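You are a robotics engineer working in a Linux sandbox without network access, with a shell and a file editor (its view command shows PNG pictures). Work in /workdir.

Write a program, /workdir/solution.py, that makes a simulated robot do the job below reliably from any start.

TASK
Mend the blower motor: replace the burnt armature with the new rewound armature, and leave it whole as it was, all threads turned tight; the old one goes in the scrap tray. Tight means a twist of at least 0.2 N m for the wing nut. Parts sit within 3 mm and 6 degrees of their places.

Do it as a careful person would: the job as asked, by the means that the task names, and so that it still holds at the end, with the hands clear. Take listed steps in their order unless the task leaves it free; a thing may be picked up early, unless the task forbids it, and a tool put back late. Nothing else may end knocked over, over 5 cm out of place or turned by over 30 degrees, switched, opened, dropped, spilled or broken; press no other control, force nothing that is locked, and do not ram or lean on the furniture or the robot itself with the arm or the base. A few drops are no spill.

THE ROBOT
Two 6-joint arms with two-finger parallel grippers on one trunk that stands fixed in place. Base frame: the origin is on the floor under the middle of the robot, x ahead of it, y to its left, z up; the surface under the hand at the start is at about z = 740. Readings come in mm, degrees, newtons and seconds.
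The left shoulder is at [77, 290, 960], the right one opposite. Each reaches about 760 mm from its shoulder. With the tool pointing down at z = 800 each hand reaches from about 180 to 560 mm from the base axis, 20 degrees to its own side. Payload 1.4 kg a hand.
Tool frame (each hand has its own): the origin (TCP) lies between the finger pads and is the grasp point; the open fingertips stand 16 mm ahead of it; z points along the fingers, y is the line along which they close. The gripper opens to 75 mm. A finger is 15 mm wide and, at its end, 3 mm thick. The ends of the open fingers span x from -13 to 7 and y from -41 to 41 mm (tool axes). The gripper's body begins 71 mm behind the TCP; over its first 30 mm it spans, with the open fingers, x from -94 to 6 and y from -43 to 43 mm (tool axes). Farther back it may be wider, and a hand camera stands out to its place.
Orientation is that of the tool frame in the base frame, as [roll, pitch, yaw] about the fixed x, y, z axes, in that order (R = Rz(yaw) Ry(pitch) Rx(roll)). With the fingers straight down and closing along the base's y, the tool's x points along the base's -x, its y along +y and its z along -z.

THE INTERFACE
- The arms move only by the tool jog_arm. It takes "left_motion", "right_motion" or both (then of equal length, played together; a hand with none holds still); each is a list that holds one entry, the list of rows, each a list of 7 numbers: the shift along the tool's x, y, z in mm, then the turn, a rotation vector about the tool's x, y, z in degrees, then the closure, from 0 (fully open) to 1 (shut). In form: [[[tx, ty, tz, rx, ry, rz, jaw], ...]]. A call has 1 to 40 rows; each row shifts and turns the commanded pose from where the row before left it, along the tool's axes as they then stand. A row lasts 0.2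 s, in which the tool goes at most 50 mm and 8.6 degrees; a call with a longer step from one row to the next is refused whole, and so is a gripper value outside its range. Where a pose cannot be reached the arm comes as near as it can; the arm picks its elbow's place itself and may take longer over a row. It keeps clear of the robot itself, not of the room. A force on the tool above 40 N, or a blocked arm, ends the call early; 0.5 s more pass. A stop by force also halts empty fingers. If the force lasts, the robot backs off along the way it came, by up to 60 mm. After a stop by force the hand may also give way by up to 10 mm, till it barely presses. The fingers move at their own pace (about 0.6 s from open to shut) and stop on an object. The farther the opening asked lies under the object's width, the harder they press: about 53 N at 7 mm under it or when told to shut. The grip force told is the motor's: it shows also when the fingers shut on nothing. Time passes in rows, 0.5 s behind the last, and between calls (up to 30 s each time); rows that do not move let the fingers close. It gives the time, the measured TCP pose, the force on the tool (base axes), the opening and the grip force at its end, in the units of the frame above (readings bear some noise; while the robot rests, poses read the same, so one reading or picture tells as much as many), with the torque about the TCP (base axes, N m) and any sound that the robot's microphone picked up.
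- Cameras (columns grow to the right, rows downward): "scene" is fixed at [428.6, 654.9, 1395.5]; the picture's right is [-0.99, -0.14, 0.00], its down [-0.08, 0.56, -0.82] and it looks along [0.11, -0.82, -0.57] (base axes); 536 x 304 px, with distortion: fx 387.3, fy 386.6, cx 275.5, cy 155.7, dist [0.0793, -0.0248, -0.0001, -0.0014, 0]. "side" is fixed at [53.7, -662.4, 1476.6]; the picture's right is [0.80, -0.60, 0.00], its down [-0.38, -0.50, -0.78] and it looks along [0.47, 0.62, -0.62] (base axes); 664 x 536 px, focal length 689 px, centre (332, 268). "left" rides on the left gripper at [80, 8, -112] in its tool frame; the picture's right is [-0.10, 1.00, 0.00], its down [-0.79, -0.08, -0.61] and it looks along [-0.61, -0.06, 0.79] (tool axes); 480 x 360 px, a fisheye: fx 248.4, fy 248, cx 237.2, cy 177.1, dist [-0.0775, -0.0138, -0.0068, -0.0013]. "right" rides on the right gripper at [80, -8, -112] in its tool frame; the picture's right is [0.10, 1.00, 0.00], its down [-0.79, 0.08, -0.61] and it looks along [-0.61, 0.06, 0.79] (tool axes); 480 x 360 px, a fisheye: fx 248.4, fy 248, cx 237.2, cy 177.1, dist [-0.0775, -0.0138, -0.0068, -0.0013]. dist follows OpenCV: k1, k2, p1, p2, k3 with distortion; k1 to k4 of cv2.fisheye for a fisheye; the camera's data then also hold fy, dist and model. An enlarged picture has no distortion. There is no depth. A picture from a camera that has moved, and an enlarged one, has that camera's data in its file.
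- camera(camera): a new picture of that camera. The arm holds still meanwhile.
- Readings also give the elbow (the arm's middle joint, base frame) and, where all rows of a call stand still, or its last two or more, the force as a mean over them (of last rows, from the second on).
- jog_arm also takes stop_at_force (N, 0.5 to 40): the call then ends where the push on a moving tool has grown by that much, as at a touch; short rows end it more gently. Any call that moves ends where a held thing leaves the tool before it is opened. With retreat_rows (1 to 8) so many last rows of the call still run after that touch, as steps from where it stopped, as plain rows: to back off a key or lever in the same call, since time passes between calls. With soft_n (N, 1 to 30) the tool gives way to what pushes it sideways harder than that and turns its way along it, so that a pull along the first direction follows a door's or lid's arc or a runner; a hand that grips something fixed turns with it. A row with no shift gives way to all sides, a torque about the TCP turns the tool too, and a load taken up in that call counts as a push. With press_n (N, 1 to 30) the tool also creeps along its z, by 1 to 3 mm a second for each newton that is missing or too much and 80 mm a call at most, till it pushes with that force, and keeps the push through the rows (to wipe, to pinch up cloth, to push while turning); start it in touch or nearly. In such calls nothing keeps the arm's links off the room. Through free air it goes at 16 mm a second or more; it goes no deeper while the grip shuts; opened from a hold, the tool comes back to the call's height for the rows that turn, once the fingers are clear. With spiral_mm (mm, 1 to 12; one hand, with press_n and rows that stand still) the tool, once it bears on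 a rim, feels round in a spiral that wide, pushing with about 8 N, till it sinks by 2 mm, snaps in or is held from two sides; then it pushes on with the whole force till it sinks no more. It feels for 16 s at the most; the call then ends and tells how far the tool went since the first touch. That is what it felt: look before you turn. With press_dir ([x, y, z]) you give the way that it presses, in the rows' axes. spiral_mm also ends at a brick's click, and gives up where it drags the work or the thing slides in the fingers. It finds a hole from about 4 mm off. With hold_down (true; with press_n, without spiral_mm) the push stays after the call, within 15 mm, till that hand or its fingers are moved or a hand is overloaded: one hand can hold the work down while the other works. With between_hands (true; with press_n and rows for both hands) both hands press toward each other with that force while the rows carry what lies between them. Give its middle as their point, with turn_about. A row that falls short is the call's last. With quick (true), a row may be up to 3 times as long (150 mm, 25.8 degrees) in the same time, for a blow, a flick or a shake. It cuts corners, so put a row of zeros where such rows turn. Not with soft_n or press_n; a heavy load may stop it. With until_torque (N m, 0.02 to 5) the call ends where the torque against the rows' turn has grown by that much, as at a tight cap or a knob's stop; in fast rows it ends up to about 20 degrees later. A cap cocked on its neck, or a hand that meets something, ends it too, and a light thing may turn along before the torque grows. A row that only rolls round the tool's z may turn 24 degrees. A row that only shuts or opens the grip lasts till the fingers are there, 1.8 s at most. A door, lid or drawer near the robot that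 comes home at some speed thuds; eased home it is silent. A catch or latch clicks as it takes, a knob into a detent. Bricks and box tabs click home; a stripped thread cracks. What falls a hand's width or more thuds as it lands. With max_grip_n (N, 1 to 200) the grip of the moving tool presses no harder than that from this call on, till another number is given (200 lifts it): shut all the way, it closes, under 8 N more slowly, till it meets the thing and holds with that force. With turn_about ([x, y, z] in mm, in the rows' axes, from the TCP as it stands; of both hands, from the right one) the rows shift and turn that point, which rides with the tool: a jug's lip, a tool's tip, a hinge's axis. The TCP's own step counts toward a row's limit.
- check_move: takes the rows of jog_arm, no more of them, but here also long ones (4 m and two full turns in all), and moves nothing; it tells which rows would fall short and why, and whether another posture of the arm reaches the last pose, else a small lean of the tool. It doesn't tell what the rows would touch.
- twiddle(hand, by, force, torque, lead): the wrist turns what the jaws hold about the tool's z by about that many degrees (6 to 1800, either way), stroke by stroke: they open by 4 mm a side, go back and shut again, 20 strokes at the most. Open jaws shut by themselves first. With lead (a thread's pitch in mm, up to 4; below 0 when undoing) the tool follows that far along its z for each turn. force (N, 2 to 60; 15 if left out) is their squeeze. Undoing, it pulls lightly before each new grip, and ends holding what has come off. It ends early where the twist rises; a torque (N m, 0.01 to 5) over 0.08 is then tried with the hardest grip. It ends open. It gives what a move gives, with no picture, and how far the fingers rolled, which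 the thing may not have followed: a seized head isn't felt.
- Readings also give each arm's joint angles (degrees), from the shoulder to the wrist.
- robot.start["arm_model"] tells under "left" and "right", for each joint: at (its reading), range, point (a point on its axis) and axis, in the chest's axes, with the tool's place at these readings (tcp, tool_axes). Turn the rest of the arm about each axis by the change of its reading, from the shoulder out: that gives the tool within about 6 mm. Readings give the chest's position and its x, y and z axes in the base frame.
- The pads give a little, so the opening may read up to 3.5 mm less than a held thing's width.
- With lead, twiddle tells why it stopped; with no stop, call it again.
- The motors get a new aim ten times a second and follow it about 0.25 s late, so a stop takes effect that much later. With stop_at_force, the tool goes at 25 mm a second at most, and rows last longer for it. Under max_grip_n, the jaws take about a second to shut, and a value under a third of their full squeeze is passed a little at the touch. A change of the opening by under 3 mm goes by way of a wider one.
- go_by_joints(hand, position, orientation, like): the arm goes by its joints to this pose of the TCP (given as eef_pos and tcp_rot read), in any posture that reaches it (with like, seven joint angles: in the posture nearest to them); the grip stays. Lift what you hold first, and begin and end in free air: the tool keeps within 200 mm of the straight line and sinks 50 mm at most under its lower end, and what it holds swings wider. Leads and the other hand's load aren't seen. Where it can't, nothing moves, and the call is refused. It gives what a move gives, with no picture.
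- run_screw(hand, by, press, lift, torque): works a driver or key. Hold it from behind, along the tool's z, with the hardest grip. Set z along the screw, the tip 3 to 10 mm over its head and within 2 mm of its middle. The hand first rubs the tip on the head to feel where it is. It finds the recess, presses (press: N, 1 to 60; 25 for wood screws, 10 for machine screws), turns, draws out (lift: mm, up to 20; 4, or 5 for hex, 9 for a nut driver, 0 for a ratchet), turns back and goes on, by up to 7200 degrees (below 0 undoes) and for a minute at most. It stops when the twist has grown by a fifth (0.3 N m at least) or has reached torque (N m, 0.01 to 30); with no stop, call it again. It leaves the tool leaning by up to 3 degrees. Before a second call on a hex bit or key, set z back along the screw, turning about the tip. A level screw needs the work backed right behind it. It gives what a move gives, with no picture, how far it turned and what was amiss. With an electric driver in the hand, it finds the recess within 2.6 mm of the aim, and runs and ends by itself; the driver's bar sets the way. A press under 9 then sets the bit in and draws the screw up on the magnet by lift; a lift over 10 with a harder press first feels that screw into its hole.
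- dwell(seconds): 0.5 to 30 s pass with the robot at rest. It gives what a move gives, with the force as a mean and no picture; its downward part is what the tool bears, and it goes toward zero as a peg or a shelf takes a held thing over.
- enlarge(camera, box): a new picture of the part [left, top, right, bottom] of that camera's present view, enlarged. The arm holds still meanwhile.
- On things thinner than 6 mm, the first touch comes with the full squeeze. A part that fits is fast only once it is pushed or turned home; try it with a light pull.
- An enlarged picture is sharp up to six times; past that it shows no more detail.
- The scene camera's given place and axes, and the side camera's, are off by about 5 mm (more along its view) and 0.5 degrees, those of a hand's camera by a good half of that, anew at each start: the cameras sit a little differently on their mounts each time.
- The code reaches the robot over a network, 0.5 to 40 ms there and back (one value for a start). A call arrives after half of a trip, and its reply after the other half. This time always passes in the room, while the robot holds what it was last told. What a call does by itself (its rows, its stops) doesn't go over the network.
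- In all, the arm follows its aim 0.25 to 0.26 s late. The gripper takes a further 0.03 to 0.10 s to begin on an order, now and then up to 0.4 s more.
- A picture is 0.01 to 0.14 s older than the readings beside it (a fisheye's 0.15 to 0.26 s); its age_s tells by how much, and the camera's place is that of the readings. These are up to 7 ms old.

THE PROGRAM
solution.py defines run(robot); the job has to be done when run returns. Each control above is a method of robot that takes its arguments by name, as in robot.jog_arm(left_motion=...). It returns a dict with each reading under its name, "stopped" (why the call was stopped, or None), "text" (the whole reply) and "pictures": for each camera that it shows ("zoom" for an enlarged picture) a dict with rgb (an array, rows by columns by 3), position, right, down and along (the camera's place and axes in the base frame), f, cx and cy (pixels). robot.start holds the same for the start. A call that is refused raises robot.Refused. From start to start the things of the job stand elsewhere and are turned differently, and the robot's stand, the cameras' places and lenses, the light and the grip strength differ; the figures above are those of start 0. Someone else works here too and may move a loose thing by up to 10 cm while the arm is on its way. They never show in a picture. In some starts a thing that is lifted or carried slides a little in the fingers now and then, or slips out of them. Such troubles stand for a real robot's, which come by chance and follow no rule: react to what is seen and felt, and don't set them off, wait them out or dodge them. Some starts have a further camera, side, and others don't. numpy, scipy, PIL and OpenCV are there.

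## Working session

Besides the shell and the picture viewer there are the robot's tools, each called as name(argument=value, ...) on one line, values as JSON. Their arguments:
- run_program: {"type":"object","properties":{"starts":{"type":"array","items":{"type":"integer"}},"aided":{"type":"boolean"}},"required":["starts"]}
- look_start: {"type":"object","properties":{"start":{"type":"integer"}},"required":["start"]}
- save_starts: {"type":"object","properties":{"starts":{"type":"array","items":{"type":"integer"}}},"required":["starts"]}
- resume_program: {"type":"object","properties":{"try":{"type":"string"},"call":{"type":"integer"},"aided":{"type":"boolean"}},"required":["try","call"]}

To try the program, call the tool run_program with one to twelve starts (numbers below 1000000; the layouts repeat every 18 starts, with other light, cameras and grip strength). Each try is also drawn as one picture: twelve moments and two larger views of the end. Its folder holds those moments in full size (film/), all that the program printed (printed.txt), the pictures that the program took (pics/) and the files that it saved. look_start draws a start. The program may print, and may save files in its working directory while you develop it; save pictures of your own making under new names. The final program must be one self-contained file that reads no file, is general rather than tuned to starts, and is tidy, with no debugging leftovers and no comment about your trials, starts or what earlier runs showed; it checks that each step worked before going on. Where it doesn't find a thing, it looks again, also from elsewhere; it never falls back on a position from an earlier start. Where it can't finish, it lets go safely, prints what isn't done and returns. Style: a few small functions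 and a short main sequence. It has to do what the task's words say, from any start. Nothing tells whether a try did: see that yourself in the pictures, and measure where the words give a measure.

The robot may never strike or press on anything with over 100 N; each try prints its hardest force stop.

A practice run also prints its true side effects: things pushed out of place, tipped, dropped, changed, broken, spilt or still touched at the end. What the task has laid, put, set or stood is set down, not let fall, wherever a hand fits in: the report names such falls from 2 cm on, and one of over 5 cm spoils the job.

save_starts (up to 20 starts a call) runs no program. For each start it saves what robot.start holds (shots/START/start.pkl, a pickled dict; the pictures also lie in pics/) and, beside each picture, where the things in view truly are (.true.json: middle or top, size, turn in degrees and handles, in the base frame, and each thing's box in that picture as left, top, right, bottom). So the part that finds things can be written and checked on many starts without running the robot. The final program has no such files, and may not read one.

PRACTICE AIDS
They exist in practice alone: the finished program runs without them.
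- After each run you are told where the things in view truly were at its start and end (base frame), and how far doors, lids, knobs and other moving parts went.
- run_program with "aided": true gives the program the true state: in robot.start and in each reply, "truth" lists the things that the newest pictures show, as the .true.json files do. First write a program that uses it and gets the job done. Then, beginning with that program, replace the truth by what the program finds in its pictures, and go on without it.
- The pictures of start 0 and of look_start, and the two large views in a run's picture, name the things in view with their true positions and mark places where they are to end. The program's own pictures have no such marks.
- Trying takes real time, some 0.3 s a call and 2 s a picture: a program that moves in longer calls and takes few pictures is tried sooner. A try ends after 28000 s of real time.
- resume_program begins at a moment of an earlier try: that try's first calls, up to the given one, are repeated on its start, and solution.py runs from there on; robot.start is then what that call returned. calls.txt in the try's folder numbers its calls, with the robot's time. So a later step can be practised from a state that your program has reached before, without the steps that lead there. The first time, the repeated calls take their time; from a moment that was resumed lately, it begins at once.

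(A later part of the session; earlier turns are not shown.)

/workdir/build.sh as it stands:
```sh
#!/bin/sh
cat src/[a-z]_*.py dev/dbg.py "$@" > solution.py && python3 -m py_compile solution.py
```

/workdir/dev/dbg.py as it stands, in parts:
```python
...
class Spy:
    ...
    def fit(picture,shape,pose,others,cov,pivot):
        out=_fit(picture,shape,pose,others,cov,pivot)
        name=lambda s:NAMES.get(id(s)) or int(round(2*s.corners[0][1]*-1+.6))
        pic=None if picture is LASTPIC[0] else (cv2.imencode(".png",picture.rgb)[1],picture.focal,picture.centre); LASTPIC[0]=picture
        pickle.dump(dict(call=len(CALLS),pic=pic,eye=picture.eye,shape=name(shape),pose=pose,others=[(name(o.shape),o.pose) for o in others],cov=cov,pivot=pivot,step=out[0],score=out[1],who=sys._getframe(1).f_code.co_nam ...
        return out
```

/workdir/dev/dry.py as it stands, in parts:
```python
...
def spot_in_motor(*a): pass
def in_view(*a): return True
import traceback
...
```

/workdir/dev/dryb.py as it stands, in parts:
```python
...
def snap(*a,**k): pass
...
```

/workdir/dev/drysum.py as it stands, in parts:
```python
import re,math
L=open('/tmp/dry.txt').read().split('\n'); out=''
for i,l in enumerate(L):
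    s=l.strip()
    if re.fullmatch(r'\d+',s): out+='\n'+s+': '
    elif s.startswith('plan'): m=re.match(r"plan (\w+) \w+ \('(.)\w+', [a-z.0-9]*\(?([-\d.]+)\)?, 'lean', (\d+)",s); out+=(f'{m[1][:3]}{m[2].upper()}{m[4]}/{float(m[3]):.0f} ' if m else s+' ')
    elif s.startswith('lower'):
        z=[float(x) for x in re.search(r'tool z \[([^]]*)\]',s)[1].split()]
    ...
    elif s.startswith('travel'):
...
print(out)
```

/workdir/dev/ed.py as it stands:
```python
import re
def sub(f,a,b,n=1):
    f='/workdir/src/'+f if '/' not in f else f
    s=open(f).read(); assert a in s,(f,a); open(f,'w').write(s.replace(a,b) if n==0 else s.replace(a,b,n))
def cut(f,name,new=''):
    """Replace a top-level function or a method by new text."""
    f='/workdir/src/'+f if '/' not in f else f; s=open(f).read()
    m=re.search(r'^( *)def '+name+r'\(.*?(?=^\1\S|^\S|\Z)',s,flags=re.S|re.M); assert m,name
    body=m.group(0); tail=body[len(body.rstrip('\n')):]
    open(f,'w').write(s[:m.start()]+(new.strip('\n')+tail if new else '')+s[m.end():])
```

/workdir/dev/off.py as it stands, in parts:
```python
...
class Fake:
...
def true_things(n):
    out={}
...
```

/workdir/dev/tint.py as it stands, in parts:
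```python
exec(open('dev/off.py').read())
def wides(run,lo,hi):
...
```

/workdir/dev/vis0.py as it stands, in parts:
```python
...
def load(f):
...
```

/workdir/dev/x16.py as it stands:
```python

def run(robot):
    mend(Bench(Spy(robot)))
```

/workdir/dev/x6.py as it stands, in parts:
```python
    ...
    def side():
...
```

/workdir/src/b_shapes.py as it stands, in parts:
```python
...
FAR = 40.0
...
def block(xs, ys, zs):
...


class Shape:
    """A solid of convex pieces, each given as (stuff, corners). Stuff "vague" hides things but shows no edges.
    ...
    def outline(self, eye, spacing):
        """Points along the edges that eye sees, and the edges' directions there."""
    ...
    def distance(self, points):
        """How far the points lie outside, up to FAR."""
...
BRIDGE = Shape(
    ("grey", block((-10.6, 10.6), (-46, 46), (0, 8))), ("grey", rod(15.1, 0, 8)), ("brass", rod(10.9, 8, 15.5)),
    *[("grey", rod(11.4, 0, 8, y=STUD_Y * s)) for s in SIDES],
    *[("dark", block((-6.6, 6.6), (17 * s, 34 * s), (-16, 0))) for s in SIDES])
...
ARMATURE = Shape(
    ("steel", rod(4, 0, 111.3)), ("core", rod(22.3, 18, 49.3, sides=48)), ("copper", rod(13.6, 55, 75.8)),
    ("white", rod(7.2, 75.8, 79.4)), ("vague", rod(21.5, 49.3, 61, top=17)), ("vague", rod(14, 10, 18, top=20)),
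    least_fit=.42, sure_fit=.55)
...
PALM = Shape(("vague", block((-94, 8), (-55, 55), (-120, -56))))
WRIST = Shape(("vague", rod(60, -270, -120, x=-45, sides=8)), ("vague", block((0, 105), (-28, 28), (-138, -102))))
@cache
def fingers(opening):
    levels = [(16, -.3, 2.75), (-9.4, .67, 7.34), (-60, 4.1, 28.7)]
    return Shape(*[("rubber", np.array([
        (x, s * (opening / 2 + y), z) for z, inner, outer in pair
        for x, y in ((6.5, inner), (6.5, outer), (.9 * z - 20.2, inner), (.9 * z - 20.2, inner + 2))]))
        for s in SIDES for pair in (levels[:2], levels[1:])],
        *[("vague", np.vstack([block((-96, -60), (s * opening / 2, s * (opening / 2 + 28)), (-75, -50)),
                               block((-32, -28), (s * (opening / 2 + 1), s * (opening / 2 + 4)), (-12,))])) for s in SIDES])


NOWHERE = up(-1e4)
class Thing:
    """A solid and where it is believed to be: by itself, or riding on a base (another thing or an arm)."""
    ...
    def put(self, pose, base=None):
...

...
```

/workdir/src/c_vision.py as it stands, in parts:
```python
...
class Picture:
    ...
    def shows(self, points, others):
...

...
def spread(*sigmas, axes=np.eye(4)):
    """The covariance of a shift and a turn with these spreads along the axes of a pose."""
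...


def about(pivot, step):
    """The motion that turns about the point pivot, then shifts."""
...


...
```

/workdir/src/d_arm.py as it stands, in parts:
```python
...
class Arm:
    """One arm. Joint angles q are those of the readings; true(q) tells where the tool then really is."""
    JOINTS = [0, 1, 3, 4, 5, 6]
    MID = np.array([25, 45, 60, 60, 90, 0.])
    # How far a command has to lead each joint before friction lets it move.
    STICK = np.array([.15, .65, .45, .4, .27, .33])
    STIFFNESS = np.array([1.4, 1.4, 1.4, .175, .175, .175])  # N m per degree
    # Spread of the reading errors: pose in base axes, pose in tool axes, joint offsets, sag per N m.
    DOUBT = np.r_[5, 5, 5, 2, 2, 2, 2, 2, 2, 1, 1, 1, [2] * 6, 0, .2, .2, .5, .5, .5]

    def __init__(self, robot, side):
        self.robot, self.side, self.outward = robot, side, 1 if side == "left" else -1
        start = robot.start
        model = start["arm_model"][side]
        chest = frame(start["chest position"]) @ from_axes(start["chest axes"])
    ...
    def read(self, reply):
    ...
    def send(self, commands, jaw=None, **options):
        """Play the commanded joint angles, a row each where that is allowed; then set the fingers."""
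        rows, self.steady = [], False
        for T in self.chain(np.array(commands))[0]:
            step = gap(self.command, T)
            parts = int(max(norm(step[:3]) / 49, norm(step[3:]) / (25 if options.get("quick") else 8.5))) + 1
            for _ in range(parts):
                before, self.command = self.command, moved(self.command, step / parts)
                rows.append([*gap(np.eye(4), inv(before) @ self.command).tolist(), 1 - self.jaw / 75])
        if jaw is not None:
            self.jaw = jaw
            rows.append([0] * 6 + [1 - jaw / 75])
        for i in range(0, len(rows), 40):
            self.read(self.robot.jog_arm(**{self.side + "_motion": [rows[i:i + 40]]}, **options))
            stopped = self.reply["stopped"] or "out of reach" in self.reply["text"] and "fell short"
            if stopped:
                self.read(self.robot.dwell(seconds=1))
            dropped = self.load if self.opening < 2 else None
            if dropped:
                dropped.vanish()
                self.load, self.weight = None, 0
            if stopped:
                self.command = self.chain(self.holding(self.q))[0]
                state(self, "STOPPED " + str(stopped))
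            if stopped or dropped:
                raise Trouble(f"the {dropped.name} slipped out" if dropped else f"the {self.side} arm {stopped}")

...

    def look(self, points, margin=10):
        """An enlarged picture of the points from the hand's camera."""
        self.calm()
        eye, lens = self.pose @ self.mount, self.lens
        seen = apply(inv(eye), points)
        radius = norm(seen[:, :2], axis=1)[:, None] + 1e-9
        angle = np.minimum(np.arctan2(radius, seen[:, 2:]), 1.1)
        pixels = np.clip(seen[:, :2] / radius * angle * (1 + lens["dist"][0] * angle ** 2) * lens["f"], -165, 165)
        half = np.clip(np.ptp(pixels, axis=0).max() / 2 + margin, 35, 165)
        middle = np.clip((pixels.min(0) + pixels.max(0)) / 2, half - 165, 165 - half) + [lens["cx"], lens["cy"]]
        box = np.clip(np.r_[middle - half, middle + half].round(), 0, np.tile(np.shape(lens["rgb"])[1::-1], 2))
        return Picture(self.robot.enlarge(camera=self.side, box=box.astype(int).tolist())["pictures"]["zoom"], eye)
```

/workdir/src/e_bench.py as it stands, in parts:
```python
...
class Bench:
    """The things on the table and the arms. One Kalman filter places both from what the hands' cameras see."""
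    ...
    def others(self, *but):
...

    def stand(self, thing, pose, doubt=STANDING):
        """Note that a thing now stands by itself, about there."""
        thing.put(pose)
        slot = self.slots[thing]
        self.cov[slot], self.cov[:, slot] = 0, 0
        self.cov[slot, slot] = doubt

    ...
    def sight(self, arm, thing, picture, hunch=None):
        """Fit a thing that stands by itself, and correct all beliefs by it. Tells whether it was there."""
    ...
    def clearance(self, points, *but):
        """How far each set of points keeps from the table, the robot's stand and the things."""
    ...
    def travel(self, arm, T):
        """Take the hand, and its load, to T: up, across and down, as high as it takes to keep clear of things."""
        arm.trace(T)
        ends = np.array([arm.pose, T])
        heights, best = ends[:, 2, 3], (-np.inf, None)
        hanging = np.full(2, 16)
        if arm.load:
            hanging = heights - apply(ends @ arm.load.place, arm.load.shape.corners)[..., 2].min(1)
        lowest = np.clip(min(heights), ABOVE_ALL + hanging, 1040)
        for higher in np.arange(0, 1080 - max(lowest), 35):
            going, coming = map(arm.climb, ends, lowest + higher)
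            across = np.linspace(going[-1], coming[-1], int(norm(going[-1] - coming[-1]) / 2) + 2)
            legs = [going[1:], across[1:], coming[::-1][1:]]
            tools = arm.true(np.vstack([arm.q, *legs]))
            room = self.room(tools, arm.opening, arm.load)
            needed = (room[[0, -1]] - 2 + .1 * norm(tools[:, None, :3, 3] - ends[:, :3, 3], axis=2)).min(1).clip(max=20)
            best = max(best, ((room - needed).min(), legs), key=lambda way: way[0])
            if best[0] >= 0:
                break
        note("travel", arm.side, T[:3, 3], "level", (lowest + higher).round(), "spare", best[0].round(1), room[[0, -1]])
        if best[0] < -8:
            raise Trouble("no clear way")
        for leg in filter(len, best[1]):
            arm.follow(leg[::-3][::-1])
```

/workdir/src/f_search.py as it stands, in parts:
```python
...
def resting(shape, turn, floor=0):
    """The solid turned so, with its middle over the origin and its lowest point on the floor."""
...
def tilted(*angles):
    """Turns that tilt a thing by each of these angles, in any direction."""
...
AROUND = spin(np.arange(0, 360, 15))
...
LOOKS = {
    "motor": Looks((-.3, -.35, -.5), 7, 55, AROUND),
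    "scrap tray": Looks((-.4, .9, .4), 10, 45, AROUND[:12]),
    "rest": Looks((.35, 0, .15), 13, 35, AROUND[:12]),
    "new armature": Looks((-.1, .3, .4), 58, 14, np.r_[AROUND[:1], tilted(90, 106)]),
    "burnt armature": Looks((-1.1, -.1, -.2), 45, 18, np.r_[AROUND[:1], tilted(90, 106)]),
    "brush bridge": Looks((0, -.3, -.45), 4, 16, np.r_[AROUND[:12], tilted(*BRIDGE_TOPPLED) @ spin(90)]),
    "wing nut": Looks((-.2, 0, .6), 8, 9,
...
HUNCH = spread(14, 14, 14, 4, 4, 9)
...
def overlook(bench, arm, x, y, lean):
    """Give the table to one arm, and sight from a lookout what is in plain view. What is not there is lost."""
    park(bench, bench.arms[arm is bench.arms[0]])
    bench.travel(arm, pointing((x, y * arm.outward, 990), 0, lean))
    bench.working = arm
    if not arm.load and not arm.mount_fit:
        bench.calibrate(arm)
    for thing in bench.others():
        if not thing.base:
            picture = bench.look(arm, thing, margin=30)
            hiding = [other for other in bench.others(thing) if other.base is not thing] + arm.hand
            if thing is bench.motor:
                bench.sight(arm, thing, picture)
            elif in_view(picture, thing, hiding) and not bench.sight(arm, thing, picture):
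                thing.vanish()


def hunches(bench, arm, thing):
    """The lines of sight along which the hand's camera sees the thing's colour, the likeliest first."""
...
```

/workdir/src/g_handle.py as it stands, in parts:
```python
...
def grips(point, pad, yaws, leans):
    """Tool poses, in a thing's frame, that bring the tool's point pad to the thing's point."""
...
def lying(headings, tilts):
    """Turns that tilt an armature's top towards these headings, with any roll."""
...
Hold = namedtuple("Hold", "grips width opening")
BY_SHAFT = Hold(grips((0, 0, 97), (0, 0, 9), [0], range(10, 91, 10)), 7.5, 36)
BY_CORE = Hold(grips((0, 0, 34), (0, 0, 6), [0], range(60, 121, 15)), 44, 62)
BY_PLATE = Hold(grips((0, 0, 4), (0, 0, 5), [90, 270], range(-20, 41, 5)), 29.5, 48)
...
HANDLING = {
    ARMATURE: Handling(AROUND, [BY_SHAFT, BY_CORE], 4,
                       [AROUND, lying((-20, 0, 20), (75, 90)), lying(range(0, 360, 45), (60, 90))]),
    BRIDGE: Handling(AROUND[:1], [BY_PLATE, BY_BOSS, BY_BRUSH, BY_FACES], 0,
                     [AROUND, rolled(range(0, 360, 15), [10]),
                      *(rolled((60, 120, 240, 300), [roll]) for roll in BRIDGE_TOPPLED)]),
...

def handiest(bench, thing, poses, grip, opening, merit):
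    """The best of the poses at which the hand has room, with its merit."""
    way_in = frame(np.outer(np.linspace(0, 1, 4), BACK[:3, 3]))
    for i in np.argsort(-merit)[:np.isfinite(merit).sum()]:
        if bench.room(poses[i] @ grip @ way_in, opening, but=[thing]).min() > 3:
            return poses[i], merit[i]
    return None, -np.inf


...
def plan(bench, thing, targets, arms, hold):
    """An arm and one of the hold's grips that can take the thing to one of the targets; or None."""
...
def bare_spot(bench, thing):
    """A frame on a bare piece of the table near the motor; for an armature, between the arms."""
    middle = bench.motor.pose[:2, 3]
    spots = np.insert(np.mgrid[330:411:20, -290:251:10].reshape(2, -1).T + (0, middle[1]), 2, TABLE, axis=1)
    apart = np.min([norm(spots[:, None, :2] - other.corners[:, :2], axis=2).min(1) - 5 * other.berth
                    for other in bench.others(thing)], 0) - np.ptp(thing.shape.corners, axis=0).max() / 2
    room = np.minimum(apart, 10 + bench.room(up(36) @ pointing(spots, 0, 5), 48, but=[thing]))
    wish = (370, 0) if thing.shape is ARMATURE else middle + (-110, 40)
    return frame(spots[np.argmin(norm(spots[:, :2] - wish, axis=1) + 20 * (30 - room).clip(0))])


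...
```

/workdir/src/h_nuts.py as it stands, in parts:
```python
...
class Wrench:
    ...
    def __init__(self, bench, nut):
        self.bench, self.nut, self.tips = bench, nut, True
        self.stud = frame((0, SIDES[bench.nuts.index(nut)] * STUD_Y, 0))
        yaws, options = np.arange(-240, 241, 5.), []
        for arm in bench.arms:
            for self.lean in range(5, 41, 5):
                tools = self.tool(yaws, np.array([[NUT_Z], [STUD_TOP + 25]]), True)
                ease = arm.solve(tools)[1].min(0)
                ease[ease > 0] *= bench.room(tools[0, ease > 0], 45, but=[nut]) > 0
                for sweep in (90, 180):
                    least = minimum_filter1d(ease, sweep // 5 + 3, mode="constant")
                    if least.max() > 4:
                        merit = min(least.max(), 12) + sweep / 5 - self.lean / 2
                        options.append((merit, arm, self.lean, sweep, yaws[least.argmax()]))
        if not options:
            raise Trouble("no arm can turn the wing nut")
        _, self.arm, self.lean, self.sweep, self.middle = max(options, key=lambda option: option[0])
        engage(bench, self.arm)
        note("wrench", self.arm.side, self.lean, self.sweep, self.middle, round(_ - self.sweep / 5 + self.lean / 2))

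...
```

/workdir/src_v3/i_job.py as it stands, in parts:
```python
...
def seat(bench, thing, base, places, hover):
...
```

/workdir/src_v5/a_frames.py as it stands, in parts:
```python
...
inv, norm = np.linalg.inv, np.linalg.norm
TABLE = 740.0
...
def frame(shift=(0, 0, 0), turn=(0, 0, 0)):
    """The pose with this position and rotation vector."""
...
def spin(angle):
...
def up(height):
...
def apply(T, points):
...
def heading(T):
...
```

View /workdir/my/a.png

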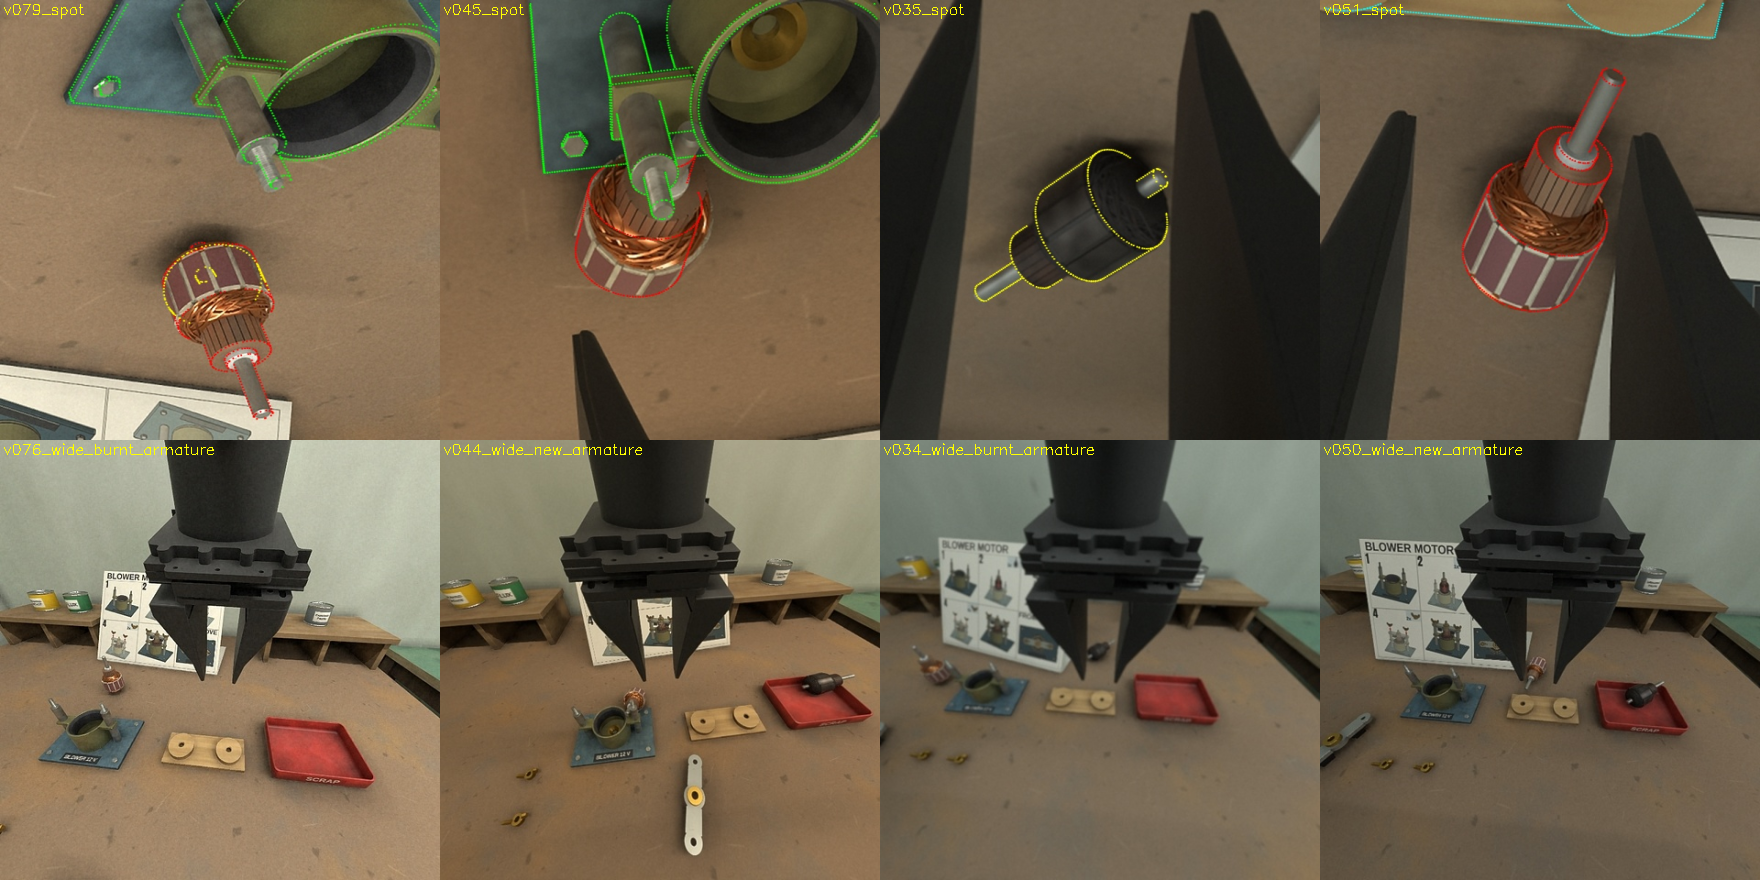

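```bash
cd /workdir && export PYTHONPATH=$PYTHONPATH:dev && python3 - <<'E'
from ed import *
# wrist housing
sub('b_shapes.py','''

@cache
def fingers''','''HOUSING = Shape(("vague", block((-95, 0), (-35, 35), (-35, 35))))


@cache
def fingers''')
sub('d_arm.py','''    def look(self, points, margin=10):''','''    def housing(self, tools):
        """Where the wrist's motor is at these tool poses: as the hand rolls, it stays in the arm's upright plane."""
        hub = tools @ frame((-45, 0, -166))
        x, y, _ = np.einsum("nij,ni->jn", hub[:, :3, :3], np.cross((0, 0, 1), hub[:, :3, 3] - self.points[0]))
        return hub @ spin(np.degrees(np.arctan2(-x, y)))

    def look(self, points, margin=10):''')
cut('e_bench.py','room','''
    def room(self, arm, tools, opening, load=None, but=()):
        """The clearance of a hand, its wrist and its load at these tool poses."""
        points = [shape.surface for shape in (fingers(round(opening)), PALM, WRIST)]
        if load:
            points.append(apply(load.place, load.shape.surface))
        points = np.hstack([apply(tools, np.vstack(points)), apply(arm.housing(tools), HOUSING.surface)])
        return self.clearance(points, load, *but)
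''')
sub('e_bench.py','room = self.room(tools, arm.opening, arm.load)','room = self.room(arm, tools, arm.opening, arm.load)')
sub('g_handle.py','def handiest(bench, thing, poses','def handiest(bench, arm, thing, poses')
sub('g_handle.py','handiest(bench, thing, ','handiest(bench, arm, thing, ',0)
sub('g_handle.py','bench.room(poses[i]','bench.room(arm, poses[i]')
sub('g_handle.py','bench.room(up(36)','bench.room(bench.arms[0], up(36)')
sub('h_nuts.py','bench.room(tools[0','bench.room(arm, tools[0')
# armature grips
sub('g_handle.py','[0], range(10, 91, 10)), 7.5, 36)','[0], range(10, 91, 10)), 7.5, 36)\nBY_SHAFT_BACKWARDS = BY_SHAFT._replace(grips=grips((0, 0, 100), (0, 0, 9), [0], range(-60, -9, 10)))')
sub('g_handle.py','[0], range(60, 121, 15)), 44, 62)','[0], np.r_[-135:-44:15, 45:136:15]), 44, 62)')
sub('g_handle.py','''[BY_SHAFT, BY_CORE], 4,
                       [AROUND, lying((-20, 0, 20), (75, 90)), lying(range(0, 360, 45), (60, 90))]),''','''[BY_SHAFT, BY_CORE, BY_SHAFT_BACKWARDS], 4,
                       [AROUND, *(lying((yaw, -yaw), (75, 90)) for yaw in range(10, 180, 40))]),''')
sub('f_search.py','tilted(90, 106)','tilted(45, 68, 90, 106)',0)
E
cat > dev/canon2.py <<'E'
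import sys
exec(open('dev/off.py').read())
def note(*a): pass
n=int(sys.argv[1]); r=Fake(n); t=true_things(n); b=Bench(r); M=frame((*t["brush bridge"]["centre"][:2],TABLE))
b.stand(b.motor,M); b.stand(b.rest,M@frame((-2,-220,0))); b.stand(b.tray,M@frame((18,-420,0))); b.old.put(NOWHERE)
for th in b.nuts+[b.bridge]: b.stand(th,bare_spot(b,th)@resting(th.shape,np.eye(4)))
S=bare_spot(b,b.new); print(n,S[:2,3])
names=['motor','up',10,50,90,130,170]; T=[M@b.new.seat@AROUND]+[S@resting(ARMATURE,x) for x in HANDLING[ARMATURE].aside]
for P in eval(sys.argv[2]):
  for yaw in eval(sys.argv[3]):
    b.stand(b.new,(S if P is None else frame((*P,TABLE)))@resting(ARMATURE,lying([yaw],[90])[0])); t0=time.time(); res=None
    for nm,tg in zip(names,T):
        for k,h in enumerate(HANDLING[ARMATURE].holds):
            w=plan(b,b.new,tg,b.arms,h)
            if w: res=f'{nm}:{"SCB"[k]}{w[0].side[0]}'; break
        if res: break
    print('  ',P,yaw,res,round(time.time()-t0),flush=True)
E
export OMP_NUM_THREADS=1 OPENBLAS_NUM_THREADS=1; (timeout 500 python3 dev/canon2.py 7 "[None]" "[10,50,-50,90,-90,130,-130,170]" > /tmp/b1.txt 2>&1 &  timeout 500 python3 dev/canon2.py 7 "[(590,-40),(640,-40)]" "[0,45,90,135,180,-135,-90]" > /tmp/b2.txt 2>&1; wait); cat /tmp/b1.txt /tmp/b2.txt
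```

```text
7 [370.   0.]
   None 10 motor:Sr 0
   None 50 motor:Sl 0
   None -50 motor:Sr 0
   None 90 motor:Sr 0
   None -90 motor:Sl 0
   None 130 motor:Sr 0
   None -130 motor:Sl 0
   None 170 motor:Sr 0
7 [370.   0.]
   (590, -40) 0 50:Cl 6
   (590, -40) 45 motor:Sl 0
   (590, -40) 90 motor:Bl 1
   (590, -40) 135 motor:Sr 0
   (590, -40) 180 motor:Bl 1
   (590, -40) -135 motor:Sl 0
   (590, -40) -90 motor:Sr 0
   (640, -40) 0 50:Cr 4
   (640, -40) 45 50:Cr 4
   (640, -40) 90 motor:Sl 0
   (640, -40) 135 motor:Sr 0
   (640, -40) 180 motor:Bl 1
   (640, -40) -135 motor:Sl 0
   (640, -40) -90 motor:Sr 0
```

```bash
cd /workdir && export PYTHONPATH=$PYTHONPATH:dev && python3 - <<'E'
from ed import *
sub('g_handle.py','''[BY_SHAFT, BY_CORE, BY_SHAFT_BACKWARDS], 4,
                       [AROUND, *(lying((yaw, -yaw), (75, 90)) for yaw in range(10, 180, 40))]),''','''[BY_SHAFT, BY_CORE, BY_SHAFT_BACKWARDS], 4, [AROUND, lying(range(0, 360, 45), (75, 90))]),''')
cut('f_search.py','in_view','''
def in_view(picture, thing, others, share=.85):
    return picture.shows(apply(thing.pose, thing.shape.surface), others).mean() > share
''')
cut('f_search.py','spot','''
def guess(bench, arm, thing, ray):
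    """Stand the thing on the table along a line of sight, as its outline fits best. Gives that fit and the picture."""
    looks, eye = LOOKS[thing.name], (arm.pose @ arm.mount)[:3, 3]
    poses = resting(thing.shape, looks.turns, TABLE)
    patch = (poses @ up(looks.height))[:, :3, 3]
    poses = frame(eye + ray * (patch[:, 2:] - eye[2]) / ray[2] - patch) @ poses
    picture = bench.look(arm, *(Thing("", thing.shape, pose) for pose in poses))
    fits, apart = [], bench.apart_from(thing)
    for pose in poses:
        thing.put(pose)
        step, score, _ = fit(picture, thing.shape, pose, bench.others(thing) + arm.hand, HUNCH, thing.middle)
        tilts = pose[2, 2] < .99
        thing.put(about(thing.middle, step * [1, 1, 0, tilts, tilts, 1]) @ pose)
        twin = any(other.shape is thing.shape and norm(thing.middle - other.middle) < 10 for other in apart)
        room = min([FAR] + [other.shape.distance(apply(inv(other.pose), thing.corners)).min() for other in apart])
        fits.append((score * (not twin and room > -8 and in_view(picture, thing, apart, .55)), thing.pose, room > 10))
    score, pose, alone = max(fits, key=lambda found: found[0])
    swapped = thing.shape is BRIDGE and pose[:3, 1] @ thing.last[:3, 1] < 0  # its two ends look alike
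    tilt = .1 if alone and pose[2, 2] > .9999 else 3
    bench.stand(thing, pose @ spin(180 * swapped), spread(50, 50, (.3 if tilt < 1 else 2) if alone else 8, tilt, tilt, 20))
    note("  turns", [(int(i), round(float(fits[i][0]), 2)) for i in np.argsort([-f[0] for f in fits])[:5]], "in view", in_view(picture, thing, arm.hand), alone)
    return score, picture


def spot(bench, arm, thing):
    """Look for a thing on the table by its colour, and confirm it by its outline."""
    for ray in hunches(bench, arm, thing):
        score, picture = guess(bench, arm, thing, ray)
        found = (score >= thing.shape.sure_fit and in_view(picture, thing, arm.hand)
                 and bench.sight(arm, thing, picture, HUNCH) and bench.sight(arm, thing, bench.look(arm, thing)))
        snap("spot", picture, bench.others(), arm.hand)
        if found:
            note("found", thing.name, thing.middle, thing.pose[:3, 2], heading(thing.pose).round())
            return
    thing.put(NOWHERE)
''')
sub('e_bench.py','''    def stand(self''','''    def apart_from(self, thing):
        return [other for other in self.others(thing) if other.base is not thing]

    def stand(self''')
sub('f_search.py','''            hiding = [other for other in bench.others(thing) if other.base is not thing] + arm.hand
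''','''            hiding = bench.apart_from(thing) + arm.hand
''')
E
grep -n "turns" runs/050_start9[0-9]/log.txt | awk '{print $NF}' | sort -n | uniq -c | head -30; grep -h -A3 "turns" runs/050_start99/log.txt | grep -B3 "found new" | cut -c1-160
```

```text
      8 -2
     34 -1
     20 0
      5 1
      1 2
      1 3
      2 6
      1 7
      3 8
      2 10
      2 12
      1 14
      1 18
      2 19
      2 26
      1 27
      1 28
      1 30
      3 33
      2 34
      1 39
     58 40
  turns [(0, 0.73), (16, 0.61), (21, 0.52), (15, 0.51), (3, 0.46)] in view True 0
sight new armature [-3.93 -0.33  1.58 -0.56 -0.48  0.8 ] 0.74 [84.41 71.92 14.66  3.    3.   20.12]
sight new armature [ 0.49  1.11 -0.15 -0.06 -0.04 -0.21] 0.73 [8.48 6.44 0.66 0.17 0.19 2.57]
found new armature [ 522.73 -101.87  800.29] [-0.01  0.01  1.  ] -1.0
```

```bash
cd /workdir && export PYTHONPATH=$PYTHONPATH:dev && python3 - <<'E'
from ed import *
sub('f_search.py','(.3 if tilt < 1 else 2) if alone else 8','.3 if alone else 8')
sub('d_arm.py','''            stopped = self.reply["stopped"] or "out of reach" in self.reply["text"] and "fell short"
''','''            stopped = self.reply["stopped"] or next((sign for sign in self.SIGNS if sign in self.reply["text"]), None)
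''')
sub('d_arm.py','''    STIFFNESS =''','''    SIGNS = ("out of reach", "leant on something")
    STIFFNESS =''')
sub('d_arm.py','''else f"the {self.side} arm {stopped}")''','''else f"{self.side} arm: {stopped}")''')
sub('d_arm.py','''    SIGNS = ("out of reach", "leant on something")
''','')
sub('d_arm.py','''    JOINTS = [0''','''    SIGNS = ("out of reach", "leant on something")  # in a reply, these count as a stop
    JOINTS = [0''')
sub('/workdir/dev/dry.py','def in_view(*a)','def in_view(*a)')
E
cp /tmp/dry.txt /tmp/dry_old.txt; python3 dev/drysum.py > /tmp/sum_old.txt; V=plan,wrench,TROUBLE,lower,travel sh dev/all.sh; python3 dev/drysum.py > /tmp/sum_new.txt; diff <(sed 's/ *[0-9]* *$//' /tmp/sum_old.txt) <(sed 's/ *[0-9]* *$//' /tmp/sum_new.txt); grep -n "FAILED\|TROUBLE\|Not done" /tmp/dry.txt | head
```

```text
(no output)
```

```bash
cd /workdir && ./build.sh dev/x16.py && rm -rf src_v6 && cp -r src src_v6
```

```text
(no output)
```

run_program(starts=[106,107,108,109,111,112,113,114,115,116,117,118])

```text
start 106: the program ran to its end; ended at 1202 s after 623 calls; force stops 0; side effects: none; picture: runs/054_start106/film.png
truly, at the start (base frame, mm): rewound armature middle [349.0, 164.0, 796.0], turned -117.0 degrees; brush bridge middle [447.0, 270.0, 831.0], turned -90.0 degrees; wing nut middle [447.0, 316.0, 848.0], turned -90.0 degrees; wing nut middle [447.0, 224.0, 848.0], turned -90.0 degrees; burnt armature middle [447.0, 270.0, 806.0], turned -90.0 degrees; scrap top [465.0, -150.0, 744.0], turned -90.0 degrees; scrap tray middle [465.0, -150.0, 755.0], turned -90.0 degrees; leaflet middle [640.0, 191.0, 873.0], turned -95.0 degrees
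truly, at the end (base frame, mm): rewound armature middle [447.0, 270.0, 806.0], turned -116.0 degrees; brush bridge middle [448.0, 270.0, 831.0], turned -90.0 degrees; wing nut middle [447.0, 316.0, 848.0], turned -124.0 degrees; wing nut middle [447.0, 224.0, 848.0], turned -130.0 degrees; burnt armature middle [476.0, -137.0, 767.0], turned -19.0 degrees; scrap top [465.0, -150.0, 744.0], turned -90.0 degrees; scrap tray middle [465.0, -150.0, 755.0], turned -90.0 degrees; leaflet middle [640.0, 191.0, 873.0], turned -95.0 degrees
Trouble: the brush bridge slipped out.
The motor is mended.

start 107: the program ran to its end; ended at 1227 s after 638 calls; force stops 0; side effects: none; picture: runs/054_start107/film.png
truly, at the start (base frame, mm): rewound armature middle [605.0, 134.0, 796.0], turned 111.0 degrees; brush bridge middle [497.0, 170.0, 831.0], turned -90.0 degrees; wing nut middle [497.0, 216.0, 848.0], turned -90.0 degrees; wing nut middle [497.0, 124.0, 848.0], turned -90.0 degrees; burnt armature middle [497.0, 170.0, 806.0], turned -90.0 degrees; scrap top [515.0, -250.0, 744.0], turned -90.0 degrees; scrap tray middle [515.0, -250.0, 755.0], turned -90.0 degrees
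truly, at the end (base frame, mm): rewound armature middle [497.0, 170.0, 806.0], turned 107.0 degrees; brush bridge middle [498.0, 170.0, 831.0], turned -90.0 degrees; wing nut middle [497.0, 216.0, 848.0], turned -121.0 degrees; wing nut middle [497.0, 124.0, 848.0], turned 174.0 degrees; burnt armature middle [528.0, -271.0, 767.0], turned -148.0 degrees; scrap top [515.0, -250.0, 744.0], turned -90.0 degrees; scrap tray middle [515.0, -250.0, 755.0], turned -90.0 degrees
The motor is mended.

start 108: the program ran to its end; ended at 1989 s after 1259 calls; force stops 0; side effects: none; picture: runs/054_start108/film.png
truly, at the start (base frame, mm): rewound armature middle [634.0, 115.0, 796.0], turned 174.0 degrees; brush bridge middle [497.0, 70.0, 831.0], turned -90.0 degrees; wing nut middle [497.0, 116.0, 848.0], turned -90.0 degrees; wing nut middle [497.0, 24.0, 848.0], turned -90.0 degrees; burnt armature middle [497.0, 70.0, 806.0], turned -90.0 degrees; scrap top [515.0, -350.0, 744.0], turned -90.0 degrees
truly, at the end (base frame, mm): rewound armature middle [497.0, 70.0, 806.0], turned 174.0 degrees; brush bridge middle [498.0, 70.0, 831.0], turned -90.0 degrees; wing nut middle [356.0, 143.0, 749.0], turned -76.0 degrees; wing nut middle [348.0, 75.0, 749.0], turned 94.0 degrees; burnt armature middle [535.0, -340.0, 767.0], turned -19.0 degrees; scrap top [515.0, -350.0, 744.0], turned -90.0 degrees; scrap tray middle [515.0, -350.0, 755.0], turned -90.0 degrees
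Trouble: the wing nut slipped out.
Trouble: cannot find the wing nut.
Trouble: the wing nut is not where it was.
Trouble: the wing nut is not where it was.
Trouble: the right arm cannot follow a path.
Trouble: the brush bridge is not where it was.
Trouble: the wing nut is not where it was.
Trouble: cannot find the wing nut.
Trouble: the wing nut is not where it was.
Trouble: the wing nut is not where it was.
Trouble: the wing nut is not where it was.
Trouble: the wing nut is not where it was.
Trouble: the wing nut is not where it was.
Trouble: cannot find the wing nut.
Trouble: the wing nut is not where it was.
Trouble: the wing nut is not where it was.
Trouble: cannot find the wing nut.
Trouble: the wing nut is not where it was.
Not done: tighten the first wing nut; tighten the second wing nut.

start 109: the program ran to its end; ended at 1371 s after 798 calls; force stops 0; side effects: none; picture: runs/054_start109/film.png
truly, at the start (base frame, mm): rewound armature middle [447.0, 308.0, 796.0], turned -38.0 degrees; brush bridge middle [547.0, 220.0, 831.0], turned -90.0 degrees; wing nut middle [547.0, 266.0, 848.0], turned -90.0 degrees; wing nut middle [547.0, 174.0, 848.0], turned -90.0 degrees; burnt armature middle [547.0, 220.0, 806.0], turned -90.0 degrees; scrap top [565.0, -200.0, 744.0], turned -90.0 degrees; scrap tray middle [565.0, -200.0, 755.0], turned -90.0 degrees
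truly, at the end (base frame, mm): rewound armature middle [547.0, 220.0, 806.0], turned -34.0 degrees; brush bridge middle [546.0, 220.0, 831.0], turned -90.0 degrees; wing nut middle [547.0, 266.0, 848.0], turned -122.0 degrees; wing nut middle [547.0, 174.0, 848.0], turned -120.0 degrees; burnt armature middle [555.0, -188.0, 767.0], turned 173.0 degrees; scrap top [565.0, -200.0, 744.0], turned -90.0 degrees; scrap tray middle [565.0, -200.0, 755.0], turned -90.0 degrees
Trouble: the left arm cannot follow a path.
The motor is mended.

start 111: the program ran to its end; ended at 1196 s after 640 calls; force stops 0; side effects: none; picture: runs/054_start111/film.png
truly, at the start (base frame, mm): rewound armature middle [549.0, 120.0, 796.0], turned 142.0 degrees; brush bridge middle [447.0, 170.0, 831.0], turned -90.0 degrees; wing nut middle [447.0, 216.0, 848.0], turned -90.0 degrees; wing nut middle [447.0, 124.0, 848.0], turned -90.0 degrees; burnt armature middle [447.0, 170.0, 806.0], turned -90.0 degrees; scrap top [465.0, -250.0, 744.0], turned -90.0 degrees; scrap tray middle [465.0, -250.0, 755.0], turned -90.0 degrees
truly, at the end (base frame, mm): rewound armature middle [447.0, 170.0, 806.0], turned 140.0 degrees; brush bridge middle [447.0, 170.0, 831.0], turned -90.0 degrees; wing nut middle [447.0, 216.0, 848.0], turned -122.0 degrees; wing nut middle [447.0, 124.0, 848.0], turned -124.0 degrees; burnt armature middle [477.0, -267.0, 767.0], turned -144.0 degrees; scrap top [465.0, -250.0, 744.0], turned -90.0 degrees; scrap tray middle [465.0, -250.0, 755.0], turned -90.0 degrees
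The motor is mended.

start 112: the program ran to its end; ended at 1309 s after 732 calls; force stops 0; side effects: none; picture: runs/054_start112/film.png
truly, at the start (base frame, mm): rewound armature middle [591.0, 6.0, 796.0], turned -89.0 degrees; brush bridge middle [497.0, 70.0, 831.0], turned -90.0 degrees; wing nut middle [497.0, 116.0, 848.0], turned -90.0 degrees; wing nut middle [497.0, 24.0, 848.0], turned -90.0 degrees; burnt armature middle [497.0, 70.0, 806.0], turned -90.0 degrees; scrap top [515.0, -350.0, 744.0], turned -90.0 degrees
truly, at the end (base frame, mm): rewound armature middle [497.0, 70.0, 806.0], turned -81.0 degrees; brush bridge middle [496.0, 70.0, 831.0], turned -90.0 degrees; wing nut middle [497.0, 116.0, 848.0], turned 160.0 degrees; wing nut middle [497.0, 24.0, 848.0], turned -124.0 degrees; burnt armature middle [534.0, -335.0, 767.0], turned -20.0 degrees; scrap top [515.0, -350.0, 744.0], turned -90.0 degrees; scrap tray middle [515.0, -350.0, 755.0], turned -90.0 degrees
The motor is mended.

start 113: the program ran to its end; ended at 1295 s after 712 calls; force stops 0; side effects: none; picture: runs/054_start113/film.png
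truly, at the start (base frame, mm): rewound armature middle [528.0, 308.0, 796.0], turned -10.0 degrees; brush bridge middle [497.0, 170.0, 831.0], turned -90.0 degrees; wing nut middle [497.0, 216.0, 848.0], turned -90.0 degrees; wing nut middle [497.0, 124.0, 848.0], turned -90.0 degrees; burnt armature middle [497.0, 170.0, 806.0], turned -90.0 degrees; scrap top [515.0, -250.0, 744.0], turned -90.0 degrees; scrap tray middle [515.0, -250.0, 755.0], turned -90.0 degrees
truly, at the end (base frame, mm): rewound armature middle [497.0, 170.0, 806.0], turned -4.0 degrees; brush bridge middle [498.0, 170.0, 831.0], turned -90.0 degrees; wing nut middle [497.0, 216.0, 848.0], turned 168.0 degrees; wing nut middle [497.0, 124.0, 848.0], turned -127.0 degrees; burnt armature middle [521.0, -236.0, 767.0], turned 30.0 degrees; scrap top [515.0, -250.0, 744.0], turned -90.0 degrees; scrap tray middle [515.0, -250.0, 755.0], turned -90.0 degrees
The motor is mended.

start 114: the program ran to its end; ended at 1277 s after 667 calls; force stops 0; side effects: none; picture: runs/054_start114/film.png
truly, at the start (base frame, mm): rewound armature middle [515.0, 36.0, 796.0], turned -153.0 degrees; brush bridge middle [497.0, 170.0, 831.0], turned -90.0 degrees; wing nut middle [497.0, 216.0, 848.0], turned -90.0 degrees; wing nut middle [497.0, 124.0, 848.0], turned -90.0 degrees; burnt armature middle [497.0, 170.0, 806.0], turned -90.0 degrees; scrap top [515.0, -250.0, 744.0], turned -90.0 degrees; scrap tray middle [515.0, -250.0, 755.0], turned -90.0 degrees
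truly, at the end (base frame, mm): rewound armature middle [497.0, 170.0, 806.0], turned -151.0 degrees; brush bridge middle [497.0, 170.0, 831.0], turned -90.0 degrees; wing nut middle [497.0, 216.0, 848.0], turned -154.0 degrees; wing nut middle [497.0, 124.0, 848.0], turned -158.0 degrees; burnt armature middle [529.0, -269.0, 767.0], turned -146.0 degrees; scrap top [515.0, -250.0, 744.0], turned -90.0 degrees; scrap tray middle [515.0, -250.0, 755.0], turned -90.0 degrees
Trouble: the brush bridge slipped out.
Trouble: the burnt armature slipped out.
The motor is mended.

start 115: the program ran to its end; ended at 1198 s after 628 calls; force stops 0; side effects: none; picture: runs/054_start115/film.png
truly, at the start (base frame, mm): rewound armature middle [552.0, -124.0, 796.0], turned 157.0 degrees; brush bridge middle [497.0, 120.0, 831.0], turned -90.0 degrees; wing nut middle [497.0, 74.0, 848.0], turned -90.0 degrees; burnt armature middle [497.0, 120.0, 806.0], turned -90.0 degrees; scrap top [515.0, -300.0, 744.0], turned -90.0 degrees; scrap tray middle [515.0, -300.0, 755.0], turned -90.0 degrees
truly, at the end (base frame, mm): rewound armature middle [497.0, 120.0, 806.0], turned -164.0 degrees; brush bridge middle [497.0, 119.0, 831.0], turned -90.0 degrees; wing nut middle [497.0, 166.0, 848.0], turned -124.0 degrees; wing nut middle [497.0, 74.0, 848.0], turned -132.0 degrees; burnt armature middle [537.0, -316.0, 767.0], turned -162.0 degrees; scrap top [515.0, -301.0, 744.0], turned -90.0 degrees; scrap tray middle [515.0, -301.0, 755.0], turned -90.0 degrees
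The motor is mended.

start 116: the program ran to its end; ended at 1210 s after 633 calls; force stops 0; side effects: none; picture: runs/054_start116/film.png
truly, at the start (base frame, mm): rewound armature middle [619.0, 113.0, 796.0], turned -133.0 degrees; brush bridge middle [497.0, 270.0, 831.0], turned -90.0 degrees; wing nut middle [497.0, 316.0, 848.0], turned -90.0 degrees; wing nut middle [497.0, 224.0, 848.0], turned -90.0 degrees; burnt armature middle [497.0, 270.0, 806.0], turned -90.0 degrees; scrap top [515.0, -150.0, 744.0], turned -90.0 degrees; scrap tray middle [515.0, -150.0, 755.0], turned -90.0 degrees
truly, at the end (base frame, mm): rewound armature middle [497.0, 270.0, 806.0], turned -138.0 degrees; brush bridge middle [497.0, 270.0, 831.0], turned -90.0 degrees; wing nut middle [497.0, 316.0, 848.0], turned -129.0 degrees; wing nut middle [497.0, 224.0, 848.0], turned -127.0 degrees; burnt armature middle [537.0, -134.0, 767.0], turned -20.0 degrees; scrap top [515.0, -150.0, 744.0], turned -90.0 degrees; scrap tray middle [515.0, -150.0, 755.0], turned -90.0 degrees
Trouble: the wing nut is not where it was.
The motor is mended.

start 117: the program ran to its end; ended at 1329 s after 749 calls; force stops 0; side effects: none; picture: runs/054_start117/film.png
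truly, at the start (base frame, mm): rewound armature middle [517.0, -97.0, 804.0], turned -147.0 degrees; brush bridge middle [497.0, 120.0, 831.0], turned -90.0 degrees; wing nut middle [497.0, 166.0, 848.0], turned -90.0 degrees; wing nut middle [497.0, 74.0, 848.0], turned -90.0 degrees; burnt armature middle [497.0, 120.0, 806.0], turned -90.0 degrees; scrap top [515.0, -300.0, 744.0], turned -90.0 degrees; scrap tray middle [515.0, -300.0, 755.0], turned -90.0 degrees
truly, at the end (base frame, mm): rewound armature middle [497.0, 120.0, 806.0], turned -126.0 degrees; brush bridge middle [497.0, 120.0, 831.0], turned -90.0 degrees; wing nut middle [497.0, 166.0, 848.0], turned -105.0 degrees; wing nut middle [497.0, 74.0, 848.0], turned -121.0 degrees; burnt armature middle [523.0, -318.0, 767.0], turned -161.0 degrees; scrap top [515.0, -301.0, 744.0], turned -90.0 degrees; scrap tray middle [515.0, -301.0, 755.0], turned -90.0 degrees
The motor is mended.

start 118: the program ran to its end; ended at 1306 s after 692 calls; force stops 0; side effects: none; picture: runs/054_start118/film.png
truly, at the start (base frame, mm): rewound armature middle [425.0, 126.0, 796.0], turned -35.0 degrees; brush bridge middle [497.0, 220.0, 831.0], turned -90.0 degrees; wing nut middle [497.0, 266.0, 848.0], turned -90.0 degrees; wing nut middle [497.0, 174.0, 848.0], turned -90.0 degrees; burnt armature middle [497.0, 220.0, 806.0], turned -90.0 degrees; scrap top [515.0, -200.0, 744.0], turned -90.0 degrees; scrap tray middle [515.0, -200.0, 755.0], turned -90.0 degrees
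truly, at the end (base frame, mm): rewound armature middle [497.0, 220.0, 806.0], turned -131.0 degrees; brush bridge middle [497.0, 220.0, 831.0], turned -90.0 degrees; wing nut middle [497.0, 266.0, 848.0], turned -127.0 degrees; wing nut middle [497.0, 174.0, 848.0], turned -134.0 degrees; burnt armature middle [540.0, -185.0, 767.0], turned -19.0 degrees; scrap top [515.0, -200.0, 744.0], turned -90.0 degrees; scrap tray middle [515.0, -200.0, 755.0], turned -90.0 degrees
Trouble: the new armature slipped out.
Trouble: the wing nut is not where it was.
The motor is mended.
```

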